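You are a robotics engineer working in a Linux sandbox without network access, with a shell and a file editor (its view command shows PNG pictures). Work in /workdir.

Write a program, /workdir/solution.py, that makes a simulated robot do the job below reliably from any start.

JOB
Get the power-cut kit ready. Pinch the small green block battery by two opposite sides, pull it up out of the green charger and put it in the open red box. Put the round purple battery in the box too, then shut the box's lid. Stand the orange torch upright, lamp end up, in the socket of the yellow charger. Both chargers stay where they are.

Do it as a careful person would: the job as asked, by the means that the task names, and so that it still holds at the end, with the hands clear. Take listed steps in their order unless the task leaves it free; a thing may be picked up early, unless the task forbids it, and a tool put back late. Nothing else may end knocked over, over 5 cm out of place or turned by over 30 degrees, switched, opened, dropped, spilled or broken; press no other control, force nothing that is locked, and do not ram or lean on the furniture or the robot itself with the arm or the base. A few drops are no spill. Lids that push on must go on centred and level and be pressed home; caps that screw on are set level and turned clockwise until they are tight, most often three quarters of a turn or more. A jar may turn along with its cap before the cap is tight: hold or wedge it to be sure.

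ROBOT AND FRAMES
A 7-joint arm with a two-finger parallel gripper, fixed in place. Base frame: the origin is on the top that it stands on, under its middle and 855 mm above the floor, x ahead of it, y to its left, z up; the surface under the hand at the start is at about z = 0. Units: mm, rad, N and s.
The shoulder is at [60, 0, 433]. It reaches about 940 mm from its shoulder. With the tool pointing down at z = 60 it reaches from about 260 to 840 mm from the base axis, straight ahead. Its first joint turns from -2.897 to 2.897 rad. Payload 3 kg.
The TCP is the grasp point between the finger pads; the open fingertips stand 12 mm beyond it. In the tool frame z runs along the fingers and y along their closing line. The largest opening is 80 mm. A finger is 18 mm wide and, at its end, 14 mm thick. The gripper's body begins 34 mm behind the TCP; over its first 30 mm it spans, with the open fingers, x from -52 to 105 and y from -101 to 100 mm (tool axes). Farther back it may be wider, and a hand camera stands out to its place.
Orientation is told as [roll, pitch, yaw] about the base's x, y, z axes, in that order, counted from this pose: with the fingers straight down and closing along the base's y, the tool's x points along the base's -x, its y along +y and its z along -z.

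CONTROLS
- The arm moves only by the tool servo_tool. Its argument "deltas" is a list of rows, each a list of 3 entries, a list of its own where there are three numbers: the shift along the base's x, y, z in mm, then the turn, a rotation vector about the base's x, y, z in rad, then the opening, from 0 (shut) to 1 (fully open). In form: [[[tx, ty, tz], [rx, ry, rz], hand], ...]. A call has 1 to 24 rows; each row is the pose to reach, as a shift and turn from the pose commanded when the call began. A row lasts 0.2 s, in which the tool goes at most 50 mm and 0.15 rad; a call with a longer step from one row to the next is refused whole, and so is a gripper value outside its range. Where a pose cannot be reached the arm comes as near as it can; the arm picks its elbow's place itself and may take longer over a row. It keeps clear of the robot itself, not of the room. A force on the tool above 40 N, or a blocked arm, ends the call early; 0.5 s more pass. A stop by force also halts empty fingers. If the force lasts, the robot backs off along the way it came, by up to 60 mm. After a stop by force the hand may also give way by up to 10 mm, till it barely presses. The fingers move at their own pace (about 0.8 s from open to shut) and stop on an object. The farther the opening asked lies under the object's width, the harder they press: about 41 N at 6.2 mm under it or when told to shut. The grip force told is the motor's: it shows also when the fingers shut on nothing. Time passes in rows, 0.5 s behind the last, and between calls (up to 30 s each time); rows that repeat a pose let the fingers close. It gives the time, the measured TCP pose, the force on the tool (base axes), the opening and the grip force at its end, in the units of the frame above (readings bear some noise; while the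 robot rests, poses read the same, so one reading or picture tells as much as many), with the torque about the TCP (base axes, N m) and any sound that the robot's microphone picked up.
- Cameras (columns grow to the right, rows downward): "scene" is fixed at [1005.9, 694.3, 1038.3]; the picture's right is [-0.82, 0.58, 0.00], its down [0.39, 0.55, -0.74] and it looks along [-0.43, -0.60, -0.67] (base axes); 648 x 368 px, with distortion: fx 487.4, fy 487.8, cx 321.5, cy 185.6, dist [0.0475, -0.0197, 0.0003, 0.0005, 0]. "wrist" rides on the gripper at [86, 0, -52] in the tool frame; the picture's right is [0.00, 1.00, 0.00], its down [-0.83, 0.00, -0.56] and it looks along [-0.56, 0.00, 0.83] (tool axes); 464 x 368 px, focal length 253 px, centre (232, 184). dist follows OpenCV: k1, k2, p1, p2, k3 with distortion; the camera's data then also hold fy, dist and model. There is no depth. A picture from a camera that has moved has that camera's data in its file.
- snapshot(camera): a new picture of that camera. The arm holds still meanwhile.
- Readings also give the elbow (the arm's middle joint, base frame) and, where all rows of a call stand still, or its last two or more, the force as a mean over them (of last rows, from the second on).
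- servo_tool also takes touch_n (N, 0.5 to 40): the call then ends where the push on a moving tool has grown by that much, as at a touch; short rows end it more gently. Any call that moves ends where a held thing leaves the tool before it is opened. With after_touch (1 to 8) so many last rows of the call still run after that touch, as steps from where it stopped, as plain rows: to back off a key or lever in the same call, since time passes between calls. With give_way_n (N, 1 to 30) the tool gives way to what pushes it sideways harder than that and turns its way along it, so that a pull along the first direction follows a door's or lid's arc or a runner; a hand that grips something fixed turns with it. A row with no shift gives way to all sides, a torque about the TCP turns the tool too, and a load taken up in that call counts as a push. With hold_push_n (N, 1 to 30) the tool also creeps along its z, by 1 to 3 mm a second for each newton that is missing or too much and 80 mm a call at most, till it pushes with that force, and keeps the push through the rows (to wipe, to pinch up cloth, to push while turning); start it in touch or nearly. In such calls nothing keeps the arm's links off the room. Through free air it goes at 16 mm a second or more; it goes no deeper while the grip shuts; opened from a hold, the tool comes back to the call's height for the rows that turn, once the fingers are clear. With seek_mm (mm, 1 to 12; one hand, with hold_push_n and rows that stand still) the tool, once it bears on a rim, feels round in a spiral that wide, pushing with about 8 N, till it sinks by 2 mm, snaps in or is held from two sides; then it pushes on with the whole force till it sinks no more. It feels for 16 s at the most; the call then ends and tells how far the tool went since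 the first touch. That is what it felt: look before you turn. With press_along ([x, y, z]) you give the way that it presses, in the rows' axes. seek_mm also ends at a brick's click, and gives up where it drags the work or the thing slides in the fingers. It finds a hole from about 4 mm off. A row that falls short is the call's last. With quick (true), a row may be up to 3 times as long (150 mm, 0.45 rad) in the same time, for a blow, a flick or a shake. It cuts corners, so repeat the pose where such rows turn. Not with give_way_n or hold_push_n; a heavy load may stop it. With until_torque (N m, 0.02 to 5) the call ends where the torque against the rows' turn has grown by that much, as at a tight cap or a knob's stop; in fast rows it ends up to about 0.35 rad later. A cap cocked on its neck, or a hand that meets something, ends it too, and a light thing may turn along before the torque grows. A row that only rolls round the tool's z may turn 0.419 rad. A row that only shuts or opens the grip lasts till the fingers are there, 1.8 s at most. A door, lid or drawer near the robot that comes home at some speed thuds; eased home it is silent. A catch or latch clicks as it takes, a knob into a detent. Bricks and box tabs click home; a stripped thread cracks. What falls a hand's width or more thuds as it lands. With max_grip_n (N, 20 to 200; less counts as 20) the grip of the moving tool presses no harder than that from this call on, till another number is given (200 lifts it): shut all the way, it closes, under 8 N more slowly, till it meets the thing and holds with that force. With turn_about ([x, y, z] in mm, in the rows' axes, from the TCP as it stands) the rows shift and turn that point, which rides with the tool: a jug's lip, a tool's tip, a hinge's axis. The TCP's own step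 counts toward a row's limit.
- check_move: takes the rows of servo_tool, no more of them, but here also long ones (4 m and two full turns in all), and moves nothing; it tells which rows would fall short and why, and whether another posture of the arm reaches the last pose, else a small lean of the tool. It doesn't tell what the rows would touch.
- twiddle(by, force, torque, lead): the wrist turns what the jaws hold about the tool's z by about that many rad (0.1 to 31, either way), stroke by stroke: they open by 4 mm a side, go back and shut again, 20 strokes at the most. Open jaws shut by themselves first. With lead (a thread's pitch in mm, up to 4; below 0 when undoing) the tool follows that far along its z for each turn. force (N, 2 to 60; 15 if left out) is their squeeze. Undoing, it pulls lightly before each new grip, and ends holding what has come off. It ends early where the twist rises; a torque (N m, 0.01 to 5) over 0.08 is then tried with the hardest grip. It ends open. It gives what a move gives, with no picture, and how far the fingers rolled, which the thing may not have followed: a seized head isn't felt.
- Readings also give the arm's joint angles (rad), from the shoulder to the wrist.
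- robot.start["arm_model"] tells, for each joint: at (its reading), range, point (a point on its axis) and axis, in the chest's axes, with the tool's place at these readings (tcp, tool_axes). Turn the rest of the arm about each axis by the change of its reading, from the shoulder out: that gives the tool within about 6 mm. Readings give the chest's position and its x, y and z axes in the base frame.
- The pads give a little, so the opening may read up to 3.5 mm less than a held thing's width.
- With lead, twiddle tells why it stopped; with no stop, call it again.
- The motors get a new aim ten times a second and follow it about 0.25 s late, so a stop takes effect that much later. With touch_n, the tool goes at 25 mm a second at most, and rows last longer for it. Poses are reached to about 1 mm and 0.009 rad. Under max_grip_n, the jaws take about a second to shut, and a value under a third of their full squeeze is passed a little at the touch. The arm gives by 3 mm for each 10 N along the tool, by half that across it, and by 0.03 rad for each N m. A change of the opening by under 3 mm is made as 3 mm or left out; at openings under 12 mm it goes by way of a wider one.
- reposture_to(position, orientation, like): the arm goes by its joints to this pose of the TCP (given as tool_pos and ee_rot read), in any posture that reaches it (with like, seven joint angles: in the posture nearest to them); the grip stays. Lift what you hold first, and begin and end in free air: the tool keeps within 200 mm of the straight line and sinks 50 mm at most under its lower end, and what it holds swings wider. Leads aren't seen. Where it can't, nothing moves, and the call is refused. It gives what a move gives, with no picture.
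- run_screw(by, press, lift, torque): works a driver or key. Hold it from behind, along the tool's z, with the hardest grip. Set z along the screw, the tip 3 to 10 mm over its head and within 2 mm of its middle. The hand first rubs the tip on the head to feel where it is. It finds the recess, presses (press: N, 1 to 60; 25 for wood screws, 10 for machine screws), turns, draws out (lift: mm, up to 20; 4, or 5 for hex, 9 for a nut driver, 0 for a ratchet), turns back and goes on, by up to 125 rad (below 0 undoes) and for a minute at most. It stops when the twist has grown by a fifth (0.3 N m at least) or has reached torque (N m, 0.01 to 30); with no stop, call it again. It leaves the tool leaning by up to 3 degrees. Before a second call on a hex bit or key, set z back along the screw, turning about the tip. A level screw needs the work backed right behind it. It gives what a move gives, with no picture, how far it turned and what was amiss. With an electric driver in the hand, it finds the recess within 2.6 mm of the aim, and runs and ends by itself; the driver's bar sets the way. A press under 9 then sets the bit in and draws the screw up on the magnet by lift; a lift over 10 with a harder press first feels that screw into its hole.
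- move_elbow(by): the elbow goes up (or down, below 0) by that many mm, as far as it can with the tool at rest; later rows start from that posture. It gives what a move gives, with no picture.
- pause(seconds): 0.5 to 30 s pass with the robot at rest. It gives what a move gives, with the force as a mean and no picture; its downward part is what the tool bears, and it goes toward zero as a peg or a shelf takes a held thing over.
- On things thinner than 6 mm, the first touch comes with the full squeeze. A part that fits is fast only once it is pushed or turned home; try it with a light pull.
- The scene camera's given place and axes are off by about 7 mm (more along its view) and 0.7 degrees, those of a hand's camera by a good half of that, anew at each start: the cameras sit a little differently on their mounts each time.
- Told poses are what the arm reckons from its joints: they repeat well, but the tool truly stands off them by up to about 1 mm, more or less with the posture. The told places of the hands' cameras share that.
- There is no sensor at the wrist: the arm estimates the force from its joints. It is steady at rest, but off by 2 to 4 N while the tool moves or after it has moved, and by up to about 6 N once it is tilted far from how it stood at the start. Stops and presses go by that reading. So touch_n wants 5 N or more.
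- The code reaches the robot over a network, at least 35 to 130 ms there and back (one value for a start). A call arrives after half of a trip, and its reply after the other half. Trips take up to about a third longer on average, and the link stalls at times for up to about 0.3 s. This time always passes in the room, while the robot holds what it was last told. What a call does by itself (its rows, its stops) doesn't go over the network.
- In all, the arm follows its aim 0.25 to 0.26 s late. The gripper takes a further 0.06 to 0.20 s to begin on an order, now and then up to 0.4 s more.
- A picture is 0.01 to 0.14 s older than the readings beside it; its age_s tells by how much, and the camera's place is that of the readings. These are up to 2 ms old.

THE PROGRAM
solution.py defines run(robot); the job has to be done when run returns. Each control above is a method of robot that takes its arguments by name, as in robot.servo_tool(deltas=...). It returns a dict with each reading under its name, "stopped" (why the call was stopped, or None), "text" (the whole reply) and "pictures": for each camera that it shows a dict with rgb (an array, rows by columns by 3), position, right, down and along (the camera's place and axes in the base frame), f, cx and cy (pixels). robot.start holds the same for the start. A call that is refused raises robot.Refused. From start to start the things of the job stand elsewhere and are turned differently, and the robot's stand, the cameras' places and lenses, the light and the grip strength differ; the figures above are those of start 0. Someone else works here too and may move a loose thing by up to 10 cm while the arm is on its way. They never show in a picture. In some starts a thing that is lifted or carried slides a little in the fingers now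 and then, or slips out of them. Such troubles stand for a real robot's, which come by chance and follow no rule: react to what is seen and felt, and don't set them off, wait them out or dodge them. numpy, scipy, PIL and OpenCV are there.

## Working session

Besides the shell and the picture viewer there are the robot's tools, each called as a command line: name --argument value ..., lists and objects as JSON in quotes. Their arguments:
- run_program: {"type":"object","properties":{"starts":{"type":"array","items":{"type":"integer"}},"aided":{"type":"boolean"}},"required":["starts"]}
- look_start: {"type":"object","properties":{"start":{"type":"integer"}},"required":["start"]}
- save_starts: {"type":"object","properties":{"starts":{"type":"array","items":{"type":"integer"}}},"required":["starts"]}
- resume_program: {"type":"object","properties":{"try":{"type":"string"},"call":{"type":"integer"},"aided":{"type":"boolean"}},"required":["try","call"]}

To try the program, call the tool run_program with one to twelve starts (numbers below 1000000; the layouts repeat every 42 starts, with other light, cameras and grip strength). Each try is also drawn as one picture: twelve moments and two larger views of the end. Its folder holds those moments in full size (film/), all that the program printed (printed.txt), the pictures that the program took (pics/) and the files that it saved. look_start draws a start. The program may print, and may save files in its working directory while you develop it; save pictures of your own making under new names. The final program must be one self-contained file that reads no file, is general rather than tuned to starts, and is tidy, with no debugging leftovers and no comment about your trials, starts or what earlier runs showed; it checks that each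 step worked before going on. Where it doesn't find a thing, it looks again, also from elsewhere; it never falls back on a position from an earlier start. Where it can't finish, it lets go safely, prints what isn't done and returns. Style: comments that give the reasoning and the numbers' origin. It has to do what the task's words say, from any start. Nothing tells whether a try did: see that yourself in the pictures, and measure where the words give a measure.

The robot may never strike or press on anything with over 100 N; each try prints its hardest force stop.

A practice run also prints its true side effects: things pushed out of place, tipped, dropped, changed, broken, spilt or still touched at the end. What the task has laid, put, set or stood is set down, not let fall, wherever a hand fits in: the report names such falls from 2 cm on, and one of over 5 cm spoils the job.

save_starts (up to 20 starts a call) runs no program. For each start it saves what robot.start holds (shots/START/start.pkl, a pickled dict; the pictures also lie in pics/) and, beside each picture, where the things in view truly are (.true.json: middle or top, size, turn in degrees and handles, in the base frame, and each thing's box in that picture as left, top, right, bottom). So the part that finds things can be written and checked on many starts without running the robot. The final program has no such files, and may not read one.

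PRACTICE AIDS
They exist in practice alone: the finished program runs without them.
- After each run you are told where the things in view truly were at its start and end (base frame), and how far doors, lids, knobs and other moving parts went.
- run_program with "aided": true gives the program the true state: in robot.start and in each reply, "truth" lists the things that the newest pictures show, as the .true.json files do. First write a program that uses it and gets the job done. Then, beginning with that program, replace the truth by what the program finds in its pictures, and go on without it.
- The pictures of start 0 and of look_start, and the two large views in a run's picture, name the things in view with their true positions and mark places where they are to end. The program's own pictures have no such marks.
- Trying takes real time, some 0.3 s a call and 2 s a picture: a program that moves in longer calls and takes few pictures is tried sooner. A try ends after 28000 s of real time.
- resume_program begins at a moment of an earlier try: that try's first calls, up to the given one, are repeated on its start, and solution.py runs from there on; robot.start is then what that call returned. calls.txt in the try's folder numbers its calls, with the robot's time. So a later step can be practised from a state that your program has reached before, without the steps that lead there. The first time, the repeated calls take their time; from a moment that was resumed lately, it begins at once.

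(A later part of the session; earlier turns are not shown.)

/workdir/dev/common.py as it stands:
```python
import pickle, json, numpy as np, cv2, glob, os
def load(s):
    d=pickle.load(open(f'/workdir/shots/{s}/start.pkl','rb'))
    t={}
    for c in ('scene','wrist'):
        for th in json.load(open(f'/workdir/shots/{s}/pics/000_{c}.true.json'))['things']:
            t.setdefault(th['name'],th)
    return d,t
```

```bash
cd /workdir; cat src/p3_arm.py
```

```text
# --------------------------------------------------------------------------------------- arm

# From each joint to the next, the last to the TCP, as robot.start["arm_model"] gives them with all
# joints at zero. The joints turn about z and y by turns.
LINKS = np.array([(60, 0, 433), (0, 0, 0), (0, 0, 0), (82.5, 0, 316), (-82.5, 0, 384), (0, 0, 0),
                  (-88, 0, 0), (0, 0, 207)])
# The joints' ranges less 0.1 rad. The elbow also stays 0.3 rad short of its full stretch at 0.47.
JOINTS_LOW = np.array([-2.76, -1.62, -2.76, 0.77, -2.76, -0.47, -3.54])
JOINTS_HIGH = np.array([2.76, 1.62, 2.76, 2.94, 2.76, 3.02, 1.97])
CAMERA = np.array([86.0, 0.0, -52.0])  # in the tool's frame
CAMERA_TILT = 0.594                    # the pitch at which the camera looks straight down
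COMFORT = 25.0                         # room beyond a solid's margin that is kept where it can be


def beads(link, first, last, count):
    """Balls (link, x, y, z, radius) in a row."""
    return [(link, *ball) for ball in np.linspace(first, last, count)]


# Balls that enclose the arm, fitted to its outline in the scene camera. Link 7 is the hand.
ARM_BALLS = np.array(
    beads(2, (0, 0, 150, 64), (0, 0, 250, 64), 3) + beads(3, (0, -55, 0, 60), (0, 55, 0, 60), 4)
    + beads(3, (-60, 0, 60, 62), (-82, 0, 160, 60), 3)
    + beads(4, (0, 20, -200, 57), (0, 80, -130, 42), 3)
    + beads(4, (0, 85, -100, 40), (0, 85, -40, 47), 3) + beads(4, (0, 0, 0, 55), (0, 78, 0, 57), 3)
    + beads(5, (-44, 0, 0, 52), (-88, 0, 0, 50), 2)
    + beads(5, (-88, 0, -38, 50), (-88, 0, 66, 47), 5)
    + beads(7, (0, 0, -122, 46), (0, -62, -126, 31), 3)
    + beads(7, (0, 45, -116, 20), (0, 80, -104, 24), 2)
    + beads(7, (0, -76, -80, 28), (0, 73, -80, 28), 7)
    + beads(7, (0, -83, -54, 20), (0, 81, -54, 20), 10)
    + beads(7, (-41, -9, -53, 14), (-41, 9, -53, 14), 2) + [(7, -33, 0, -78, 26)]
    + beads(7, (92, 0, -60, 23), (40, 0, -105, 19), 3))
# The same for a finger (x, y, z, radius), with y from its pad's face.
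FINGER_BALLS = np.array([(0, 7, 3, 10), (0, 9, -10, 12), (0, 12, -24, 14)], float)
FINGER_SIDE = [(0, -12), (0, 11), (15, 11), (30, -45), (10, -45)]  # its corners (y, z)
GLOBE = lathe((0.5, -0.87), (1, 0), (0.5, 0.87))


def tool_axes(poses):
    return (turn(2, poses[..., 5]) @ turn(1, poses[..., 4]) @ turn(0, poses[..., 3])) * [-1, 1, -1]


def pose_at(position, roll, pitch, yaw):
    """A pose, with the yaw taken within the span that the last joint allows at this bearing."""
    middle = np.arctan2(position[1], position[0] - LINKS[0, 0]) + PI / 4
    return np.array([*position, roll, pitch, middle + wrap(yaw - middle)])


def shifted(pose, shift):
    return pose + np.append(shift, [0, 0, 0])


def effort(change):
    """The length of a move, with a turn counted as on a lever of 300 mm."""
    return np.maximum(np.linalg.norm(change[..., :3], axis=-1),
                      300 * np.linalg.norm(change[..., 3:], axis=-1))


def link_frames(joints):
    """Origins and axes of the seven links and the tool, for an array of postures."""
    origins, frames = [], []
    origin, axes = 0.0, np.broadcast_to(np.eye(3), joints.shape[:-1] + (3, 3))
    for k, link in enumerate(LINKS):
        origin = origin + axes @ link
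        if k < 7:
            axes = axes @ turn(2 - k % 2, joints[..., k])
        origins.append(origin)
        frames.append(axes)
    return np.stack(origins, -2), np.stack(frames, -3)


def ball_centres(balls, joints):
    origins, axes = link_frames(joints)
    links = balls[:, 0].astype(int)
    return origins[..., links, :] + (axes[..., links, :, :] @ balls[:, 1:4, None])[..., 0]


def reach(joints, poses, rounds=2):
    """Postures near the given ones with the tool at the poses, and whether it gets there.
    The controller moves the joints as little as it can, and so does this."""
    wanted = tool_axes(poses)
    for _ in range(rounds):
        origins, axes = link_frames(joints)
        spins = np.stack([axes[..., k, :, 2 - k % 2] for k in range(7)], -2)
        levers = np.cross(spins, origins[..., 7:, :] - origins[..., :7, :]) / 300
        slopes = np.concatenate([levers, spins], -1)
        miss = np.concatenate([(poses[..., :3] - origins[..., 7, :]) / 300,
                               np.cross(axes[..., 7, :, :], wanted, axis=-2).sum(-1) / 2], -1)
        weights = np.linalg.solve(slopes.swapaxes(-1, -2) @ slopes + 1e-4 * np.eye(6),
                                  miss[..., None])
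        joints = joints + np.clip((slopes @ weights)[..., 0], -0.4, 0.4)
    return joints, np.abs(miss).max(-1) < 0.03


def trace(joints, paths, step):
    """The postures that the arm passes on paths of straight legs, and which it can keep to."""
    joints = np.broadcast_to(joints, (len(paths), 7))
    postures, kept = [joints], np.ones(len(paths), bool)
    for start, end in zip(paths.swapaxes(0, 1), paths.swapaxes(0, 1)[1:]):
        for poses in np.linspace(start, end, int(effort(end - start).max() / step) + 2)[1:]:
            joints, reached = reach(joints, poses)
            postures.append(joints)
            kept &= reached
    return np.stack(postures, 1), kept


def swivels(joints, poses):
    """Each posture, then four to either side with the elbow swung round and the tool still."""
    family = [reach(joints, poses, 4)[0]]
    for side in (-1, 1):
        joints, nudge = family[0], side * np.array([1.0, 0, -1, 0, 0, 0, 0])
        for _ in range(4):
            nudge = 0.35 * nudge / (np.linalg.norm(nudge, axis=-1, keepdims=True) + 1e-9)
            family.append(reach(joints + nudge, poses, 3)[0])
            joints, nudge = family[-1], family[-1] - joints
    return np.stack(family, 1)


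def gaps(solid, centres, radii):
    """How much more than its margin each ball keeps from a solid."""
    beyond = np.abs((centres - solid.centre) @ solid.axes) - solid.half

    def corner(a, b):
        return np.hypot(np.maximum(a, 0), np.maximum(b, 0)) + np.minimum(np.maximum(a, b), 0)

    return (corner(corner(beyond[..., 0], beyond[..., 1]) - solid.radius, beyond[..., 2])
            - radii - solid.margin)


class Setback(Exception):
    """Something did not go as planned, and the step has to take stock and go on from there.
    It uses up that many of the step's attempts."""

    def __init__(self, what, attempts=1):
        super().__init__(what)
        self.attempts = attempts


class NoWay(Setback):
    """The arm cannot get there as things stand. `planners` are those that found no way."""

    def __init__(self, planners):
        super().__init__("the arm finds no free way")
        self.planners = planners

    def strain_among(self, solids):
        """The least strain of any of the ways, if the obstacles were these."""
        return min(planner.way_strain(*planner.traced, solids).min() for planner in self.planners)


class Load:
    """A thing in the hand: the grip it was taken with and, in the tool's frame, its axes, its
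    origin and the direction `up` that is to be vertical when it is set down."""

    def __init__(self, name, thing, pose, grip):
        self.name, self.stance, self.shape, self.grip = name, thing.stance, thing.shape, grip
        axes = tool_axes(pose)
        self.axes, self.origin = axes.T @ thing.axes, (thing.origin - pose[:3]) @ axes
        self.origin[1] = 0  # the fingers centre it
        self.up, self.taken = UP @ axes, (self.axes, self.origin)
        self.taken_lying = thing.stance is TORCH_DOWN
        self.letting_go = grip.opening if name == "torch" else grip.width + 10
        self.sunk = 0.0  # in the fingers, as far as it has been seen

    def sag(self):
        """How much lower it may come to hang unseen."""
        return max(self.grip.play - self.sunk, 0)

    def thing(self, pose):
        axes = tool_axes(pose)
        return Thing(Stance("held", self.shape, 0, axes @ self.axes, pose[:3] + axes @ self.origin),
                     0, 0, 0)

    def foot(self, pose):
        """The point under the load's middle, at the level of its lowest point."""
        thing = self.thing(pose)
        points = np.vstack(thing.parts() + thing.covers())
        middle = thing.origin if self.stance is TORCH_UP else points.mean(0)
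        return np.append(middle[:2], points[:, 2].min())

    def resting_pose(self, spot, yaw, lean=0.0):
        """The tool's pose at which the load rests on a spot, level or with that much more pitch."""
        x, y, z = self.up * [-1, 1, -1]
        pose = np.array([0, 0, 0, np.arctan2(y, z), np.arctan2(-x, np.hypot(y, z)) + lean, yaw])
        return pose_at(spot - self.foot(pose), *pose[3:])

    def balls(self):
        """Balls round it in the tool's frame, the last where its foot would be if it sank."""
        balls = [(*(self.origin + z * self.axes[:, 2]), radius) for z, radius in self.shape.balls]
        lowest = min(balls, key=lambda ball: self.up @ ball[:3])
        return balls + [(*(lowest[:3] - max(self.sag() - 6, 0) * self.up), lowest[3])]

    def measure(self, view, pose):
        """Fits where the torch hangs in the fingers. The batteries, dark in the hand's shade, show
        too little for that, and so does a torch that points away from the camera."""
        down = -UP @ tool_axes(pose)
        if self.stance is not TORCH_UP or down @ self.up > -0.9:
            return
        shifts = np.array([down, np.cross([0, 1, 0], down), [0, 1, 0]])

        def hold(values):
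            swing = turn(1, values[3]) @ turn(0, values[4])
            self.axes = swing @ self.taken[0]
            self.origin = swing @ self.taken[1] + values[:3] @ shifts
            return self.thing(pose)

        def misfit(values):  # the last value takes up a blur or shade that widens the outline
            thing = hold(values)
            return 0.3 * (view.misfit(edge, thing.parts(), thing.covers()) - values[5])

        # First roughly: where it covers most of its own colour and least of any other.
        votes = 2 * view.masks[self.shape.colour].astype(int) - 1
        guesses = [np.array([sunk, 0, 0, swing, 0, 0]) for sunk in range(0, 39, 3)
                   for swing in np.arange(-4, 5) * 0.1]
        best = max(guesses, key=lambda values: votes[view.silhouette(hold(values)) > 0].sum()
                   - 10 * values[0] - 300 * abs(values[3]))
        silhouette = view.silhouette(hold(best))
        blobs = [blob for blob in view.blobs(self.shape.colour)
                 if overlap(blob, silhouette)[1] > 0.5]
        if blobs:
            edge = view.outline(blobs[0])
            best = settle(misfit, best, [5, 1, 0.7, 0.1, 0.015, 0.7], (3, 2, 1, 0.6, 0.4, 0.3, 0.3))
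        hold(best)
        self.sunk, self.up = best[0], self.axes[:, 2]


class Arm:
    """The robot's state as last read, and the moves that change it."""

    def __init__(self, robot):
        self.robot, self.pose, self.load, self.dropped = robot, np.zeros(6), None, None
        self.read(robot.start)
        self.opening = FULL_OPENING

    def read(self, reply):
        angles = self.pose[3:] + wrap(np.array(reply["ee_rot"]) - self.pose[3:])
        self.pose = np.append(reply["tool_pos"], angles)
        self.joints = np.array(reply["joint angles"], float)
        self.width, self.force = reply["gripper_width"], np.array(reply["wrist_force"], float)
        self.reply = reply

    def outline(self, whole):
        """Convex parts that enclose the two fingers, or the whole arm."""
        if whole:
            return [centre + radius * GLOBE for centre, radius
                    in zip(ball_centres(ARM_BALLS, self.joints), ARM_BALLS[:, 4])]
        finger = np.array([(x, y + self.width / 2, z) for x in (-9, 9) for y, z in FINGER_SIDE])
        return [finger * [1, side, 1] @ tool_axes(self.pose).T + self.pose[:3] for side in (-1, 1)]

    def call(self, control, **arguments):
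        """Makes a move. Tells whether it ended at a touch that was asked for."""
        try:
            self.read(control(**arguments))
        except self.robot.Refused as refusal:
            raise Setback(f"a move was refused: {refusal}") from None
        stop = self.reply["stopped"] or ""
        if self.load and ("left the tool" in stop or self.width < self.load.grip.width / 2):
            self.dropped, self.load = self.load, None
            raise Setback(f"the {self.dropped.name} has slipped out of the fingers")
        # A catch that snaps through may take the force past the robot's own limit at one stroke.
        touched = "touch_n" in arguments and "the force on the tool" in stop
        if stop and not touched:
            raise Setback(stop)
        return touched

    def send(self, poses, **guards):
        turns = Rotation.from_matrix(tool_axes(poses) @ tool_axes(self.pose).T).as_rotvec()
        rows = [[(pose[:3] - self.pose[:3]).tolist(), by.tolist(), self.opening / FULL_OPENING]
                for pose, by in zip(poses, turns)]
        return self.call(self.robot.servo_tool, deltas=rows, **guards)

    def reposture(self, posture, pose):
        """Straight in the joints to a posture, in which the tool has that pose."""
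        self.call(self.robot.reposture_to, position=pose[:3].tolist(),
                  orientation=wrap(pose[3:]).tolist(), like=posture.tolist())
        self.pose[3:] = pose[3:] + wrap(self.pose[3:] - pose[3:])

    def go(self, target, stride=None, **guards):
        """Straight to a pose by `stride` mm a row, easing in and out; slower with a load, so that
        it falls nearly straight if it slips. Tells whether it ended at a touch."""
        stride = stride or (18 if self.load else 36)
        for left in range(int(effort(target - self.pose) / stride / 21) + 1, 0, -1):
            change = (target - self.pose) / left
            count = min(int(effort(change) / stride) + 3, 24)
            speeds = np.minimum(np.minimum(np.arange(count), np.arange(count)[::-1]) + 1, 3)
            if self.send(self.pose + np.outer(np.cumsum(speeds) / speeds.sum(), change), **guards):
                return True
        return False

    def feel(self, target, force=7.0):
        """Slowly toward a pose until something is touched. The force reading wanders by up to 4 N,
        so 7 N is about the least that tells a touch."""
        return self.go(target, 4, touch_n=force)

    def set_fingers(self, opening):
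        self.opening = float(np.clip(opening, 0, FULL_OPENING))
        if self.opening:
            self.load = None
        self.send(np.array([self.pose] * 2))


class Planner:
    """Chooses among ways to do something, and finds a free route to where that way begins.

    A way is a short path of poses that is laid out to fit the hand to its `target`. On it the
    fingers and the load may touch the solids named in `touching`, and the hand may use up `daring`
    of the margin round the low, light things that come to no harm if it brushes them."""

    def __init__(self, arm, solids, ways, costs, opening, target=None, touching=(), daring=0.0):
        self.arm, self.solids, self.ways, self.costs = arm, solids, np.array(ways), np.array(costs)
        self.opening, self.target, self.touching, self.daring = opening, target, touching, daring
        loose = [(7, x, side * (opening / 2 + y), z, radius)
                 for side in (-1, 1) for x, y, z, radius in FINGER_BALLS]
        loose += [(7, *ball) for ball in arm.load.balls()] if arm.load else []
        self.balls = np.vstack([ARM_BALLS, loose])
        self.random, self.traced = np.random.default_rng(0), None

    def room(self, postures, working, solids):
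        """For each named obstacle nearby, its least gap to the arm in each posture."""
        centres = ball_centres(self.balls, postures)
        present = ball_centres(self.balls, self.arm.joints)
        low, high = centres.min((0, 1)), centres.max((0, 1))
        sweep = self.balls[:, 4] + np.linalg.norm(high - low, axis=1) / 2
        least = {}
        for solid in solids:
            near = gaps(solid, (low + high) / 2, sweep) < COMFORT
            if working and solid.name in self.touching:
                near[len(ARM_BALLS):] = False
            if working and solid.name == self.target:
                near &= self.balls[:, 0] < 7
            if near.any():
                gap = gaps(solid, centres[..., near, :], self.balls[near, 4])
                if solid.name in ("box", "lid", "green", "yellow", "block", "cell"):
                    gap += self.daring * (self.balls[near, 0] == 7)
                if not working:  # what is already too close only must not come closer still
                    gap += np.maximum(2 - gaps(solid, present[near], self.balls[near, 4]), 0)
                least[solid.name] = np.minimum(least.get(solid.name, np.inf), gap.min(-1))
        return least

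    def strain(self, postures, kept, working, solids=None):
        """For each row of postures a cost for tight places and for joints near their limits, which
        is infinite where the arm cannot go."""
        def squeeze(share):
            tight = np.maximum(1 - share, 0) ** 2
            return np.where(share.min(1) >= 0, tight.max(1) + tight.mean(1), np.inf)

        leeway = np.minimum(postures - np.minimum(JOINTS_LOW, self.arm.joints - 0.02),
                            np.maximum(JOINTS_HIGH, self.arm.joints + 0.02) - postures).min(-1)
        costs = np.where(kept, squeeze(leeway / 0.3), np.inf)
        able = np.isfinite(costs)
        if able.any():
            for name, gap in self.room(postures[able], working, solids or self.solids).items():
                costs[able] += squeeze(gap / COMFORT) * (0.5 if name in ("table", "box") else 2)
        return costs

    def way_strain(self, postures, kept, solids=None):
        """The same for ways, which have to begin clear of everything."""
        clear = np.isfinite(self.strain(postures[:, :1], kept, False, solids))
        return self.strain(postures, clear, True, solids)

    def routes(self, start, goal, spread):
        """Paths of three legs to a goal: straight, level until just short of it, up and over, and
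        by random detours."""
        routes = [[start, start, goal, goal], [start, goal, goal, goal]]
        back = np.append((start - goal)[:2], 0)
        back /= np.linalg.norm(back) + 1
        for short in (60, 75, 90, 110):
            level = (short + 25) * back + (start[2] - goal[2]) * UP
            routes.append([start, shifted(goal, level), shifted(goal, short * back), goal])
        for lift in (0, 25, 50, 90, 140, 200):
            level = max(start[2], goal[2]) + lift
            first, last = (shifted(pose, (level - pose[2]) * UP) for pose in (start, goal))
            routes += [[start, first, last, goal], [start, first, goal, goal],
                       [start, start, last, goal], [start, last, goal, goal]]
        while len(routes) < 80:
            vias = []
            for share, twist in np.sort(self.random.uniform(-0.4, 1.4, (2, 2)).clip(0, 1), 0):
                via = start + (goal - start) * np.repeat([share, twist], 3)
                offset = spread * self.random.normal(size=3)
                via[:3] += offset[0], offset[1], abs(offset[2]) * self.random.choice([-0.4, 0.3, 1])
                vias.append(via)
            routes.append([start, *vias, goal])
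        return np.array(routes)

    def route(self, start, joints, way, posture, spread):
        """The best free route to a way, as poses (6 numbers) to go to and postures (7) to swivel
        to, and the posture at its end; or None. If a posture is wanted there, the rest of the route
        is traced backward from it, and the elbow swivels after the first leg to join the two."""
        routes = self.routes(start, way[0], spread)
        head, kept = trace(joints, routes[:, :2], 24)
        if posture is None:
            tail, rest_kept = trace(head[:, -1], routes[:, 1:], 24)
            bridge = head[:, :0]
        else:
            tail, rest_kept = trace(posture, routes[:, :0:-1], 24)
            tail = tail[:, ::-1]
            bridge, joined = reach(np.linspace(head[:, -1], tail[:, 0], 9, axis=1)[:, 1:],
                                   routes[:, 1:2], 4)
            kept &= joined.all(1) & (np.abs(np.diff(bridge, axis=1)).max((1, 2)) < 0.4)
        cost = self.strain(np.concatenate([head, bridge, tail], 1), kept & rest_kept, False)
        cost += self.strain(*trace(tail[:, -1], np.tile(way, (len(routes), 1, 1)), 12), True)
        legs = effort(np.diff(routes, axis=1))
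        cost += (legs + 40 * (legs > 0)).sum(1) / 500
        if self.arm.load:
            # A load goes by a short and low route, in case it slips: the torch stays on its foot
            # after a fall of 40 mm, but hardly after one of 60.
            heights = (np.linspace(routes[:, :-1, 2], routes[:, 1:, 2], 5)
                       + self.arm.load.foot(start)[2] - start[2])
            cost += (legs * (30 + np.maximum(heights - 40, 0).mean(0))).sum(1) / 3000
        best = cost.argmin()
        if np.isinf(cost[best]):
            return None
        # A swivel goes straight in the joints, so the tool stays in place only over short steps.
        steps, last = [routes[best, 1]] if legs[best, 0] else [], head[best, -1]
        for k, posture in enumerate(bridge[best]):
            if k == 7 or np.abs(bridge[best, k + 1] - last).max() > 0.5:
                steps.append(posture)
                last = posture
        return steps + list(routes[best, 2:][legs[best, 1:] > 0]), tail[best, -1]

    def choose(self, start, joints, ways, costs, spreads):
        """The best way that the arm can get to from a pose and follow, as its cost, its index, the
        route there and the posture at the route's end; or None."""
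        straight = np.stack([np.tile(start, (len(ways), 1)), ways[:, 0]], 1)
        postures = swivels(trace(joints, straight, 40)[0][:, -1], ways[:, 0])
        ways = np.concatenate([ways[:, :1], ways], 1)
        traced = trace(postures.reshape(-1, 7), ways.repeat(9, 0), 15)
        self.traced = self.traced or traced
        costs = (self.way_strain(*traced).reshape(-1, 9) + ([0] + 2 * [0.3, 0.4, 0.5, 0.6])
                 + (costs + effort(ways[:, 0] - start) / 1000)[:, None])
        # Where one way has no route, those with the hand turned alike seldom have one.
        order, ranks = [], costs.min(1)
        while len(order) < 6 and np.isfinite(ranks.min()):
            order.append(ranks.argmin())
            ranks[np.abs(ways[:, 0, 3:] - ways[order[-1], 0, 3:]).max(1) < 0.3] += 2
            ranks[order[-1]] = np.inf
        for spread, k in itertools.product(spreads, order):
            for swivel in np.argsort(costs[k])[:2]:
                found = np.isfinite(costs[k, swivel]) and self.route(
                    start, joints, ways[k], postures[k, swivel] if swivel else None, spread)
                if found:
                    return costs[k, swivel], k, *found
        return None

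    def plan(self):
        """The best way's cost, its index and the route there, or None. If there is a free way but
        no direct route, the arm goes by way of a roomy place higher up."""
        arm = self.arm
        direct = self.choose(arm.pose, arm.joints, self.ways, self.costs, (60, 130))
        if direct:
            return direct[:3]
        for _ in range(4 if np.isfinite(self.way_strain(*self.traced).min()) else 0):
            hubs = shifted(arm.pose, [0, 0, 110]) + self.random.normal(size=(40, 1, 6)) * [
                90, 90, 50, 0, 0.2, 0.8]
            first = self.choose(arm.pose, arm.joints, hubs, np.zeros(len(hubs)), (60,))
            second = first and self.choose(hubs[first[1], 0], first[3],
                                           self.ways, self.costs, (90,))
            if second:
                return second[0] + 2, second[1], first[2] + second[2]
        return None
```

```bash
cd /workdir; wc runs/019_start455/trace.txt; cat runs/019_start455/printed.txt | head -60; cat dev/f3.sh; ls dev
```

```text
  775 12133 70151 runs/019_start455/trace.txt
the block battery in the box: the block has slipped out of the fingers
the round battery in the box: the cell has slipped out of the fingers
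the torch in its charger: the torch has slipped out of the fingers
the torch in its charger: the torch lay on its side and has to be taken anew
the torch in its charger: the torch lay on its side and has to be taken anew
the torch in its charger: the torch has slipped out of the fingers
the torch in its charger: the torch lay on its side and has to be taken anew
the torch in its charger: the torch has slipped out of the fingers
the torch in its charger: the torch lay on its side and has to be taken anew
the torch in its charger: the torch lay on its side and has to be taken anew
the torch in its charger: the torch lay on its side and has to be taken anew
the torch in its charger: the torch lay on its side and has to be taken anew
the torch in its charger: the torch has slipped out of the fingers
the torch in its charger: the torch lay on its side and has to be taken anew
the torch in its charger: the torch lay on its side and has to be taken anew
the torch in its charger: the torch lay on its side and has to be taken anew
the torch in its charger: the torch lay on its side and has to be taken anew
the torch in its charger: the torch lay on its side and has to be taken anew
the torch in its charger: the torch lay on its side and has to be taken anew
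the torch in its charger: the torch lay on its side and has to be taken anew
the torch in its charger: the torch lay on its side and has to be taken anew
the torch in its charger: the torch lay on its side and has to be taken anew
the torch in its charger: the torch lay on its side and has to be taken anew
the torch in its charger: the torch lay on its side and has to be taken anew
the torch in its charger: the torch lay on its side and has to be taken anew
the torch in its charger: the torch lay on its side and has to be taken anew
Not done: the torch in its charger, the hand clear
cpu 117
# sh f3.sh kind seed
export OMP_NUM_THREADS=1 OPENBLAS_NUM_THREADS=1
(python fake3.py $1 $(seq ${2}00 2 ${2}41) > g1.txt 2>&1 & python fake3.py $1 $(seq ${2}01 2 ${2}41) > g2.txt 2>&1; wait); sort g1.txt g2.txt > $1$2.txt; echo $1 $2 ok $(grep -c OK $1$2.txt); grep "BAD\|CRASH\|Error\|\[(" $1$2.txt | cut -c1-${W:-190}
b1.txt
b2.txt
block1.txt
cell1.txt
cell2.txt
cell3.txt
col.py
common.py
ed.py
ev.py
f1.txt
f2.txt
f28.py
f3.sh
f3all.txt
f4.py
fake.py
fake2.py
fake3.py
fake_neck.py
fall.out
fall.sh
fall.txt
fitns.py
g1.txt
g2.txt
hooks.py
kin.py
layouts.txt
lib0.py
lib1.py
lying1.txt
m_scene0.png
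m_scene12.png
m_scene24.png
m_scene36.png
m_wrist0.png
m_wrist12.png
m_wrist24.png
m_wrist36.png
mounts.pkl
o6.txt
plan.py
prog.py
r1.txt
r2.txt
rp.sh
sheet.py
sm.py
t1.py
t_bench.py
t_blk.py
t_cal.py
t_contact.py
t_dims.py
t_dims2.py
t_dims3.py
t_find.py
t_load.py
t_map.py
t_mask.py
t_replay.py
t_room.py
torch1.txt
v.png
v2.png
vb.py
vs.py
```

```bash
cd /workdir; grep -n "torch" runs/019_start455/trace.txt | grep -v "^.*hand camera" | cut -c1-200 | head -120; cat dev/hooks.py | head -80
```

```text
1:   [0] scene: box(-0.9,-4.2,0) d30; yellow(1.6,2.7,0) d30; green(0.2,0.6,0) d30; torch(-1.1,1.5,0) d30; cell(-0.5,2.6,-0) d30
2:   [0] wrist: box(-4.6,-7.9,-1) d12; yellow(-0.4,6.6,1) d12; green(-0.9,0.8,-0) d12; torch(-5.7,1.3,0) d12; cell(-3.0,2.9,-1) d12
3:        cal [ 0.   0.  -0.1] [ 0.01 -0.06 -0.04] [('g', False), ('y', False)] box(-4.6,-7.9,-1) d12; yellow(-0.9,6.0,2) d10; green(-1.1,0.4,-0) d10; torch(-5.7,1.3,0) d12; cell(-3.0,2.9,-1) d12
10:   [7] scene: box(-3.8,-4.2,0) d30; yellow(-1.2,3.2,0) d30; green(-2.9,0.9,0) d30; torch(-4.0,1.6,0) d30; cell(-3.5,3.1,-1) d30
11:   [8] wrist: green(3.5,-2.7,0) d11; torch(-4.4,-0.7,0) d16; cell(-0.2,2.4,-2) d11
12:        cal [-0.2  0.5  3.3] [-0.3  -0.13 -0.07] [('g', False)] box(-4.6,-7.9,-1) d12; yellow(2.9,4.2,2) d10; green(2.8,-0.6,0) d3; torch(-5.7,1.3,0) d12; cell(-0.2,2.4,-2) d11
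16:   [12] scene: box(-3.3,-4.7,0) d30; yellow(0.2,3.5,0) d30; green(-1.3,-0.1,0) d30; torch(-3.5,1.2,0) d30; cell(-2.5,3.0,-1) d30
18:        cal [1.3 2.3 6.4] [ 0.01 -0.   -0.38] [('g', False)] box(-4.6,-7.9,-1) d12; yellow(-0.1,4.0,2) d10; green(-0.6,0.3,1) d3; torch(-5.7,1.3,0) d12; cell(-4.5,1.3,-0) d3
21:   [16] scene: box(-3.2,-4.7,0) d30; yellow(-0.1,3.4,1) d30; green(-1.9,1.1,1) d30; torch(-3.4,1.1,0) d30; cell(-2.6,2.8,-1) d30
23:        cal [1.2 2.9 7.7] [ 0.24 -0.02 -0.26] [('g', False), ('y', True)] box(-4.6,-7.9,-1) d12; yellow(-2.1,0.9,1) d4; green(-0.9,-0.4,0) d4; torch(-5.7,1.3,0) d12; cell(-2.4,-0.8,0) d3
26:   [20] scene: box(-3.2,-5.9,0) d30; yellow(-0.2,2.8,0) d30; green(-1.8,0.0,0) d30; torch(-3.4,0.8,0) d30; cell(-2.7,2.3,-1) d30
28:        cal [0.9 3.4 8.2] [ 0.29 -0.04 -0.21] [('y', True)] box(-4.6,-7.9,-1) d12; yellow(-1.8,-0.0,1) d3; green(-0.6,-0.6,0) d3; torch(-5.7,1.3,0) d12; cell(-2.2,-1.9,2) d4
32:   [25] scene: box(-3.1,-8.6,-2) d30; yellow(-0.4,2.3,0) d30; green(-1.3,-3.6,-3) d31; torch(-3.3,0.1,0) d30; cell(-2.7,1.8,-1) d30
34:        cal [1.1 3.4 8.4] [ 0.31 -0.07 -0.2 ] [('g', True), ('y', True)] box(-4.6,-7.9,-1) d12; yellow(-1.8,-0.1,1) d2; green(-0.7,-0.6,0) d2; torch(-5.7,1.3,0) d12; cell(-1.8,-0.8,0) d4
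36:   [28] scene: box(-3.0,-6.8,-0) d30; yellow(-0.5,2.1,1) d30; green(-1.6,-0.8,0) d30; torch(-3.3,0.0,0) d30; cell(-2.6,1.8,-1) d30
38:        cal [1.  3.4 8.3] [ 0.3  -0.06 -0.22] [('g', True)] box(-4.6,-7.9,-1) d12; yellow(-1.8,-0.1,1) d2; green(-0.7,-0.6,0) d2; torch(-5.7,1.3,0) d12; cell(-1.8,-0.8,0) d4
40:   [31] scene: box(-2.8,-6.1,0) d30; yellow(-0.4,1.8,0) d30; torch(-2.7,0.1,0) d30; cell(-2.6,1.6,-0) d30; green(-1.6,-0.8,0) d30
43:   [34] scene: box(-1.4,-4.6,-2) d10; yellow(-0.7,0.6,0) d10; torch(-2.0,0.1,0) d10; cell(-2.4,1.0,-1) d10; green(-1.8,-0.3,0) d10
44:   [35] wrist: yellow(-0.7,2.7,0) d3; torch(-1.5,-0.4,0) d3; cell(-1.6,1.0,2) d3; green(-0.6,-0.4,0) d16
47:   [38] scene: box(-0.7,-4.1,-1) d10; yellow(-1.0,0.3,0) d10; torch(-1.5,-0.2,0) d10; cell(-2.3,0.9,-1) d10; green(-0.8,-0.6,-0) d10
54:   [44] scene: box(-0.7,-4.2,-1) d10; yellow(-1.0,0.2,0) d10; torch(-1.4,-0.3,0) d10; cell(-2.2,0.8,-1) d10; green(-1.0,-1.0,-1) d10
58:   [48] scene: box(-0.6,-3.9,-1) d10; yellow(-1.0,0.1,0) d10; torch(-1.1,-0.2,0) d10; cell(-2.2,0.8,-1) d10; green(-0.9,-1.0,-0) d10
64:   [54] scene: box(-0.6,-4.0,-0) d10; yellow(-1.1,0.1,0) d10; torch(-1.4,0.2,0) d10; cell(-2.4,0.8,-1) d10
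69:   [58] scene: box(0.4,-4.4,-2) d10; yellow(-1.1,0.1,0) d10; torch(-1.4,0.1,0) d10; cell(-2.4,0.9,-1) d10
76:   [65] scene: box(-0.1,-3.5,-1) d10; yellow(-1.2,0.1,0) d10; torch(-1.5,0.2,0) d10; cell(-2.4,0.8,-1) d10; block(1.7,-7.6,-96) d13
83:   [72] scene: box(-0.3,-2.5,-0) d10; yellow(-1.0,-0.2,0) d10; torch(-1.3,0.6,0) d10; cell(-2.1,0.9,-0) d10; block(1.6,-6.4,-96) d13
89:   [78] scene: box(-0.3,-2.3,-0) d10; yellow(-1.0,-0.3,0) d10; torch(-1.2,0.4,0) d10; block(1.4,-6.6,-98) d13
94:   [81] scene: box(-0.4,-2.3,-0) d10; yellow(-1.0,-0.2,-0) d10; torch(-1.2,0.1,0) d10; cell(-0.5,0.7,3) d10; block(-6.7,3.4,-96) d14
99:   [86] scene: box(-0.1,-2.9,-0) d10; yellow(-1.3,-0.2,-0) d10; torch(-1.3,0.2,0) d10; cell(-0.5,0.5,1) d10; block(-4.8,1.5,-96) d13
105:   [92] scene: box(-0.2,-3.0,-0) d10; yellow(-1.4,-0.1,0) d10; torch(-1.2,-0.2,0) d10; block(-6.6,3.2,-96) d14
113:   [99] scene: box(0.9,-2.3,-2) d20; yellow(-1.4,-0.2,-0) d10; torch(-1.3,0.0,0) d10
120:   [106] scene: box(0.7,-3.3,-1) d10; yellow(-1.4,-0.2,0) d10; torch(-1.4,0.1,0) d10; cell(-2.6,0.1,-9) d13; block(2.5,-6.6,-103) d14
123:   [109] scene: box(-0.1,-2.5,-0) d10; yellow(-1.4,-0.1,0) d10; torch(-1.3,0.1,0) d10
127:   [113] scene: box(-0.2,-2.2,0) d10; yellow(-1.5,-0.2,0) d10; torch(-1.0,-0.2,0) d10
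133:   [119] scene: box(1.2,-2.0,-1) d10 down; yellow(-1.4,-0.3,0) d10; torch(-1.0,-0.1,0) d10
141:   [127] scene: box(1.2,-0.4,-1) d10 down; yellow(-1.5,-0.3,-0) d10; torch(-1.2,0.1,0) d10
146:   [132] scene: box(1.1,-0.7,-1) d10 down; yellow(-1.5,-0.4,0) d10; torch(-1.1,-0.0,0) d10
147:   [133] wrist: torch(-0.9,-1.2,0) d2
156:the torch in its charger: the torch has slipped out of the fingers
157:      TRUE torch now [ 64. 670.  87.] tilt 10 (was [  7. 614. 120.])
158:   [141] scene: box(0.9,-0.8,-1) d10 down; yellow(-1.7,-0.2,0) d10; torch(54.6,-49.6,-30) d10 lying
162:      TRUE torch now [131. 673.  22.] tilt 87 (was [ 66. 672.  87.])
163:   [144] scene: box(0.2,-0.7,-1) d10 down; yellow(-1.7,-0.2,0) d10; torch(7.7,-0.0,4) d10 lying
164:   [145] wrist: box(-1.2,-1.8,-0) d3 down; yellow(-2.5,1.2,0) d3; torch(-2.0,-0.2,4) d3 lying
166:   [147] scene: box(1.1,-1.1,-1) d10 down; yellow(-1.8,-0.2,0) d10; torch(6.8,-0.1,4) d10 lying
167:   [148] wrist: yellow(-2.6,0.1,0) d2; torch(-4.5,-2.0,4) d3 lying
172:   [153] scene: box(0.9,-0.7,-1) d10 down; yellow(-2.0,0.1,0) d10; torch(8.0,0.1,4) d17 lying
173:   [154] wrist: torch(-3.5,-1.8,4) d6 lying
185:      TRUE torch now [ 47. 702.  42.] tilt 86 (was [131. 670.  55.])
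193:      TRUE torch now [ 45. 710.  22.] tilt 87 (was [ 47. 702.  42.])
194:   [171] scene: box(1.2,-1.5,-2) d14 down; yellow(-1.2,0.1,-0) d10; torch(-0.4,-0.1,-170) d10 lying
195:   [172] wrist: torch(0.1,-1.0,-169) d4 lying
196:the torch in its charger: the torch lay on its side and has to be taken anew
198:   [174] scene: box(-0.0,-0.3,-1) d10 down; yellow(-1.9,-0.2,0) d10; torch(-0.5,-0.3,-170) d10 lying
199:   [175] wrist: yellow(-1.1,-0.7,0) d2; torch(0.5,-1.5,-169) d8 lying
201:   [177] scene: box(1.2,-1.3,-1) d17 down; yellow(-1.0,-0.3,-1) d10; torch(-0.2,-0.0,-169) d12 lying
202:   [178] wrist: torch(0.1,-0.9,-169) d4 lying
213:      TRUE torch now [-10. 702.  40.] tilt 89 (was [ 45. 709.  56.])
221:   [194] scene: box(1.2,-1.1,-2) d25 down; yellow(1.1,-0.5,-0) d10; torch(-7.2,1.4,-16) d17 lying
222:   [195] wrist: torch(-3.7,-0.3,-16) d2 lying
223:the torch in its charger: the torch lay on its side and has to be taken anew
225:   [197] scene: box(1.3,-0.9,-1) d10 down; yellow(-1.3,-0.6,-0) d10; torch(-4.2,0.6,-15) d10 lying
229:   [201] scene: torch(-25.0,6.9,-16) d21 lying
239:the torch in its charger: the torch has slipped out of the fingers
240:      TRUE torch now [-16. 704.  22.] tilt 87 (was [ -9. 702.  56.])
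244:   [213] scene: box(0.5,-0.9,-1) d10 down; yellow(-1.9,-0.2,0) d10; torch(-3.8,0.8,-30) d11 lying
245:   [214] wrist: yellow(-1.1,1.3,0) d3; torch(-3.4,0.4,-30) d3 lying
247:   [216] scene: box(1.4,-1.1,-1) d10 down; yellow(-1.8,-0.3,0) d10; torch(-3.7,0.8,-30) d11 lying
252:   [221] scene: yellow(-0.4,-0.3,-0) d10; torch(-5.2,1.8,-30) d24 lying
253:   [222] wrist: torch(-3.0,-0.6,-30) d6 lying
262:      TRUE torch now [ -8. 698.  40.] tilt 87 (was [-17. 703.  55.])
270:   [236] scene: box(1.3,-1.0,-3) d20 down; yellow(-2.0,-0.1,-1) d10; torch(2.8,-0.4,19) d14 lying
271:   [237] wrist: torch(-3.0,-2.3,19) d4 lying
272:the torch in its charger: the torch lay on its side and has to be taken anew
274:   [239] scene: box(1.4,-1.2,-1) d10 down; yellow(-1.5,-0.7,-0) d10; torch(-3.3,-1.9,19) d10 lying
277:   [242] scene: box(1.3,-1.1,-3) d24 down; yellow(-1.7,-0.0,-0) d10; torch(2.8,-0.5,19) d15 lying
278:   [243] wrist: torch(-2.9,-2.5,19) d7 lying
287:the torch in its charger: the torch has slipped out of the fingers
288:      TRUE torch now [ -2. 694.  22.] tilt 87 (was [ -7. 697.  56.])
292:   [254] scene: box(0.3,-0.3,-1) d10 down; yellow(-2.1,-0.5,-0) d10; torch(-4.8,1.6,-40) d10 lying
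293:   [255] wrist: yellow(-0.9,1.2,-0) d3; torch(-2.9,0.7,-42) d3 lying
295:   [257] scene: box(1.5,-0.9,-1) d10 down; yellow(-1.9,-0.5,0) d10; torch(-3.6,1.4,-42) d10 lying
299:   [261] scene: box(1.6,-1.5,-1) d26 down; yellow(-1.4,-0.2,0) d10; torch(-4.1,2.0,-42) d23 lying
300:   [262] wrist: torch(-2.8,-0.0,-42) d6 lying
309:      TRUE torch now [ -8. 697.  40.] tilt 87 (was [ -2. 694.  56.])
317:   [276] scene: box(1.5,-1.1,-2) d19 down; yellow(-2.2,-0.0,-1) d10; torch(2.6,-0.2,19) d14 lying
318:   [277] wrist: torch(-3.2,-2.4,19) d4 lying
319:the torch in its charger: the torch lay on its side and has to be taken anew
321:   [279] scene: box(1.4,-0.9,-1) d10 down; yellow(-1.5,-0.6,-0) d10; torch(-3.4,-1.8,19) d10 lying
324:   [282] scene: box(1.4,-0.6,-3) d23 down; yellow(-1.6,-0.3,-1) d10; torch(2.6,-0.4,19) d16 lying
325:   [283] wrist: torch(-2.9,-2.4,19) d8 lying
336:      TRUE torch now [  7. 702.  41.] tilt 87 (was [ -9. 696.  56.])
344:   [299] scene: box(1.5,-0.3,-1) d21 down; torch(-0.3,-0.8,-164) d10 lying
345:   [300] wrist: torch(-0.5,-1.0,-164) d3 lying
346:the torch in its charger: the torch lay on its side and has to be taken anew
348:   [302] scene: box(0.6,-0.6,-1) d10 down; yellow(-2.1,-0.5,-0) d10; torch(-0.8,-0.8,-164) d10 lying
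349:   [303] wrist: yellow(-1.4,-0.6,0) d2; torch(-4.3,-2.8,-164) d15 lying
351:   [305] scene: box(1.8,-2.5,-2) d24 down; yellow(-1.9,-0.2,-1) d10; torch(-0.6,-0.6,-164) d13 lying
352:   [306] wrist: yellow(8.0,13.9,8) d15; torch(-0.4,-1.0,-164) d4 lying
363:      TRUE torch now [ -9. 702.  40.] tilt 87 (was [  9. 701.  56.])
371:   [322] scene: box(1.6,-0.7,-2) d23 down; torch(-9.4,0.9,-17) d18 lying
372:   [323] wrist: torch(-3.8,-0.7,-16) d2 lying
373:the torch in its charger: the torch lay on its side and has to be taken anew
375:   [325] scene: box(1.4,-0.8,-1) d10 down; yellow(-1.5,-0.8,-0) d10; torch(-4.1,-0.3,-16) d10 lying
379:   [329] scene: torch(-24.7,5.8,-17) d21 lying
391:      TRUE torch now [  8. 702.  41.] tilt 87 (was [-10. 702.  56.])
399:   [346] scene: box(1.6,-0.9,-1) d22 down; yellow(-1.4,-0.5,-0) d10; torch(-0.8,-0.5,-165) d10 lying
400:   [347] wrist: torch(-0.7,-0.8,-164) d3 lying
401:the torch in its charger: the torch lay on its side and has to be taken anew
403:   [349] scene: box(0.5,-0.6,-1) d10 down; yellow(-2.2,-0.4,0) d10; torch(-1.1,-0.4,-165) d10 lying
404:   [350] wrist: yellow(-1.8,-0.6,0) d2; torch(-4.7,-2.3,-164) d15 lying
406:   [352] scene: box(1.9,-2.7,-2) d24 down; yellow(-2.0,-0.2,-1) d10; torch(-0.4,-0.2,-164) d14 lying
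407:   [353] wrist: yellow(5.4,13.3,6) d14; torch(-0.6,-0.5,-164) d5 lying
412:the torch in its charger: the torch has slipped out of the fingers
413:   [358] scene: box(1.9,-2.9,-1) d26 down; yellow(-2.6,-0.1,-0) d10; torch(-0.7,-0.9,-165) d15 lying
414:   [359] wrist: torch(-0.5,-0.7,-164) d9 lying
416:   [361] scene: box(0.6,-0.7,-1) d10 down; yellow(-2.1,-0.6,-0) d10; torch(-0.8,-0.8,-165) d10 lying
417:   [362] wrist: yellow(-1.6,-0.8,0) d2; torch(-4.5,-2.6,-164) d15 lying
420:   [365] scene: box(1.9,-2.4,-2) d24 down; yellow(-2.1,-0.2,-1) d10; torch(-0.4,-0.4,-164) d13 lying
421:   [366] wrist: yellow(7.7,12.3,2) d16; torch(-0.4,-0.7,-164) d4 lying


# ======================= dev hooks (never in the final file) =======================
import pickle, time, traceback, builtins
_F = []
def print(*a, **k):
    t = ' '.join(map(str, a)); _F.append(t)
    if not t.startswith('  '): builtins.print(t)
_LOG = []
_TRUTH = {}
_T0 = time.process_time()
def _truth(reply):
    for t in reply.get('truth', []) or []:
        r = np.radians
        n = t['name']
        new = None
        if n == 'charged spare battery': new = ('block', (*t['centre'], r(t['yaw']) + PI, t.get('tilt')))
        if n == 'battery charger':
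            c = np.array(t['centre'], float); y = r(t['yaw']) + PI
            c = c - 17 * heading(y + PI / 2); new = ('green', (*c, y, 0))
        if n == 'torch charger cradle': new = ('yellow', (*t['top'], r(t['yaw']) + PI, 0))
        if n == 'orange torch': new = ('torch', (*t['centre'], 0, t.get('tilt')))
        if n == 'torch battery': new = ('cell', (*t['centre'], r(t['yaw']) + PI / 2, t.get('tilt')))
        if n == 'lunch box': new = ('box', (*t['centre'], r(t['yaw']), t.get('tilt')))
        if new:
            old = _TRUTH.get(new[0])
            if old and np.hypot(old[0] - new[1][0], old[1] - new[1][1]) > 3:
                print(f'      TRUE {new[0]} now {np.round(new[1][:3])} tilt {new[1][4]} (was {np.round(old[:3])})')
            _TRUTH[new[0]] = new[1]
class _Spy:
    def __init__(s, r):
        s.r = r; s.start = r.start; s.Refused = r.Refused; s.n = 0; _truth(r.start); _LOG.append(('start', r.start))
    def reposture_to(s, **k): return s.servo_tool(f='reposture_to', **k)
    def servo_tool(s, f='servo_tool', **k):
        rep = getattr(s.r, f)(**k); s.n += 1; _LOG.append(('servo', {a: b for a, b in rep.items() if a != 'text'}, k))
        extra = {a: b for a, b in rep.items() if ('lean' in a or a == 'heard' or 'press of' in a)}
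        print(f"   [{s.n}]{'S' * (f[0] == 'r')} t{rep['clock']:.0f} {np.round(rep['tool_pos']).astype(int)} {np.round(rep['ee_rot'],2)} q{np.round(rep['joint angles'],1)} w{rep['gripper_width']} F{np.round(rep['wrist_force'])}", (rep['stopped'] or '')[-45:], extra or '')
        return rep
    def snapshot(s, **k):
        rep = s.r.snapshot(**k); s.n += 1; _LOG.append(('snap', rep, k)); _truth(rep); return rep
    def __getattr__(s, a):
        return getattr(s.r, a)
def _err(name, t):
    if name not in _TRUTH: return f'{name}({t.x:.0f},{t.y:.0f},{np.degrees(t.yaw):.0f}) d{t.doubt:.0f} {t.stance.name}'
    T = _TRUTH[name]; c = t.origin + (86 * t.axes[:, 2] if name == 'torch' else 0)
    return f'{name}({c[0]-T[0]:.1f},{c[1]-T[1]:.1f},{np.degrees(wrap(t.yaw-T[3])):.0f}) d{t.doubt:.0f}' + ('' if t.stance is STANCES[name][0] else ' ' + t.stance.name)
_upd = World.update
def _update(s, view, held=None):
    seen = _upd(s, view, held)
    cam = 'wrist' if view.mount is s.mounts['wrist'] else 'scene'
    back = int(cam == 'scene' and len(_LOG) > 1); entry = _LOG[-1 - back]
    if entry[0] == 'snap': entry[1]['cal'] = (view.mount.copy(), view.doubt, dict(_TRUTH)); entry[1]['open'] = np.packbits(view.open)
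    print(f'   [{s.robot.n - back}] {cam}:', '; '.join(_err(n, t) for n, t in seen.items()))
    return seen
World.update = _update
_ti = World.take_in
def _take_in(s, scene, view, held):
    near = _ti(s, scene, view, held)
    if not s.surveyed:
        print('        cal', np.round(view.mount[:3], 1), np.round(np.degrees(view.mount[3:]), 2), [(x[1][0], x[3] is not None) for x in s.sightings if x[0] is view], '; '.join(_err(n, t) for n, t in s.things.items()))
    return near
World.take_in = _take_in
_ml = Load.measure
def _measure(load, view, pose):
    _ml(load, view, pose); r = load.sunk; t = load.thing(pose)
    if load.name != 'torch': return
    _LOG[-1][1]['load'] = (load.name, load.taken, load.stance is TORCH_UP, pose.copy(), view.mount.copy())
    c = t.origin + 86 * t.axes[:, 2] * (load.name == 'torch')
    print(f'        load sunk {r:.1f} axis', np.round(t.axes[:, 2], 3), 'centre', np.round(c, 1), 'true', _TRUTH.get(load.name))
    return r
Load.measure = _measure
_bel = View.belies
def _belies(v, t):
    r = _bel(v, t)
    if r: print('        BELIES', t.shape.colour, np.round(t.place))
    return r
View.belies = _belies
_run = run
def run(robot):
    try:
```

```bash
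cd /workdir; cat dev/fake3.py; wc dev/fake.py; cat dev/lying1.txt | cut -c1-160 | head -50
```

```text
"""one step from a disturbed state: python fake3.py cell|lying|torch|block N..., N = 100*seed+layout"""
from fake import *
import fake,traceback
def one(kind,N,verbose):
    f=Fake(N%100,seed=N,verbose=verbose);FAKE[0]=f;T=f.T;b=T['box'];t0=time.time()
    if kind!='block': T['block']=Thing(BLOCK_UP,*b.at([f.rng.choice([-66,-33,33,66]),-36,0])[:2],b.yaw,4.5,0)
    if kind in('lying','torch'):
        T['cell']=Thing(STANCES['cell'][0],b.x,b.y,b.yaw,4.5,0);T['box']=Thing(BOX_DOWN,b.x,b.y,b.yaw,doubt=0)
    if kind=='cell': f.shove('cell',turn_by=.5)
    if kind=='torch': f.shove('torch')
    if kind=='lying':
        k=f.rng.random();f.shove('torch',130,TORCH_DOWN,T['torch'].place*k+T['yellow'].place*(1-k),3.1)
    if kind=='block':
        k=f.rng.random();f.shove('block',90,STANCES['block'][f.rng.integers(3)],b.place*k+T['green'].place*(1-k),3.1)
    job=Job(f);w=job.world;w.surveyed=True;w.doubts={'wrist':1.5,'scene':10.}
    w.things={n:Thing(t.stance,t.x,t.y,t.yaw,t.floor,3) for n,t in T.items()};w.place_room();w.set_slot(False)
    if kind in('lying','torch'):
        w.watched=['box','yellow','torch'];w.things.pop('cell');w.things.pop('block')
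    out=io.StringIO()
    with contextlib.redirect_stdout(sys.stdout if verbose else out):
        ok=job.see_through('x',job.charge_torch,'torch') if kind in('lying','torch') else job.see_through('x',lambda:job.stow(kind),kind)
    u=list(dict.fromkeys(out.getvalue().strip().split('\n')))
    print(N,'OK ' if ok else 'BAD',f'{f.t:.0f}s cpu{time.time()-t0:.0f} d{job.daring:.0f}',sorted(f.hits,key=str)[:2] or '',' '.join(f.events[:6]),'|'.join(x[3:].replace('the arm finds no free way','NOWAY').replace('the ','')[:22] for x in u),flush=True)
for a in sys.argv[2:]:
    if a=='v': continue
    try: one(sys.argv[1],int(a),'v' in sys.argv)
    except SystemExit: print('^',a)
    except Exception: print(a,'CRASH',traceback.format_exc()[-500:])
  174   643 11344 dev/fake.py
100 OK  147s cpu8 d0  torch->lying [ 666. -280.] 146 aside:torch aside:torch aside:torch torch lay on its side 
101 OK  107s cpu6 d0  torch->lying [868. -26.] -48 aside:torch aside:torch torch lay on its side 
102 OK  137s cpu8 d0  torch->lying [641. -86.] 23 aside:torch aside:torch aside:torch torch lay on its side 
103 OK  152s cpu8 d0  torch->lying [891. -29.] 127 aside:torch aside:torch aside:torch torch lay on its side 
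104 OK  109s cpu7 d0  torch->lying [722. -35.] -44 aside:torch aside:torch torch lay on its side 
105 OK  115s cpu6 d0  torch->lying [882. -58.] 20 aside:torch aside:torch torch lay on its side 
106 OK  114s cpu7 d0  torch->lying [ 755. -136.] 68 aside:torch aside:torch torch lay on its side 
107 OK  111s cpu7 d0  torch->lying [857. -97.] 174 aside:torch aside:torch torch lay on its side 
108 OK  115s cpu8 d0  torch->lying [850.  15.] -92 aside:torch aside:torch torch lay on its side 
109 OK  101s cpu7 d0  torch->lying [663. -93.] 35 aside:torch aside:torch torch lay on its side 
110 OK  119s cpu11 d8  torch->lying [ 730. -302.] -41 aside:torch aside:torch NOWAY|torch lay on its side 
111 OK  119s cpu7 d0  torch->lying [ 707. -219.] 95 aside:torch aside:torch torch lay on its side 
112 BAD 126s cpu28 d12  torch->lying [905. -31.] -150 NOWAY
113 OK  104s cpu7 d0  torch->lying [903. -95.] -14 aside:torch aside:torch torch lay on its side 
114 OK  132s cpu10 d0  torch->lying [ 668. -170.] 38 aside:torch aside:torch aside:torch torch lay on its side 
115 OK  156s cpu11 d0  torch->lying [785. -97.] -177 aside:torch aside:torch aside:torch torch lay on its side 
116 OK  110s cpu8 d0  torch->lying [903.  97.] 3 aside:torch aside:torch torch lay on its side 
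117 OK  133s cpu10 d0  torch->lying [822. -98.] 129 aside:torch aside:torch aside:torch torch lay on its side 
118 OK  101s cpu7 d0  torch->lying [785.  61.] 11 aside:torch aside:torch torch lay on its side 
119 OK  117s cpu8 d4  torch->lying [ 850. -131.] 91 aside:torch aside:torch NOWAY|torch lay on its side 
120 OK  103s cpu9 d0  torch->lying [774. -64.] 28 aside:torch aside:torch torch lay on its side 
121 BAD 124s cpu24 d12  torch->lying [ 855. -180.] 78 NOWAY
122 OK  115s cpu12 d4  torch->lying [ 756. -273.] -55 aside:torch aside:torch NOWAY|torch lay on its side 
123 OK  133s cpu11 d0  torch->lying [784. -92.] 6 aside:torch aside:torch aside:torch torch lay on its side 
124 OK  185s cpu13 d0  torch->lying [874.  15.] -47 aside:torch aside:torch aside:torch aside:torch torch lay on its side 
125 OK  146s cpu11 d0  torch->lying [ 757. -128.] -142 aside:torch aside:torch aside:torch torch lay on its side 
126 OK  175s cpu17 d12  torch->lying [916.  31.] -137 aside:torch aside:torch NOWAY|torch lay on its side 
127 OK  117s cpu10 d0  torch->lying [ 681. -239.] 112 aside:torch aside:torch torch lay on its side 
128 OK  114s cpu7 d0  torch->lying [750. -56.] -149 aside:torch aside:torch torch lay on its side 
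129 BAD 124s cpu28 d12  torch->lying [ 868. -133.] 102 NOWAY
130 BAD 115s cpu26 d12  torch->lying [ 839. -277.] -116 NOWAY
131 OK  186s cpu12 d0  torch->lying [894. -67.] -51 aside:torch aside:torch aside:torch aside:torch torch lay on its side 
132 OK  115s cpu6 d0  torch->lying [763. -95.] 119 aside:torch aside:torch torch lay on its side 
133 OK  128s cpu9 d0  torch->lying [ 626. -273.] 89 aside:torch aside:torch torch lay on its side 
134 OK  107s cpu7 d0  torch->lying [819.  -4.] 37 aside:torch aside:torch torch lay on its side 
135 BAD 172s cpu26 d12  torch->lying [289. 744.] -98 NOWAY
136 OK  116s cpu9 d0  torch->lying [ 670. -245.] -102 aside:torch aside:torch torch lay on its side 
137 OK  95s cpu5 d0  torch->lying [ 642. -205.] -55 aside:torch torch lay on its side 
138 OK  142s cpu12 d0  torch->lying [611. -74.] -118 aside:torch aside:torch aside:torch torch lay on its side 
139 OK  132s cpu10 d0  torch->lying [ 737. -141.] 55 aside:torch aside:torch aside:torch torch lay on its side 
140 OK  150s cpu12 d0  torch->lying [ 708. -133.] -100 aside:torch aside:torch aside:torch torch lay on its side 
141 OK  117s cpu7 d0  torch->lying [714. 169.] 14 aside:torch aside:torch torch lay on its side 
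```

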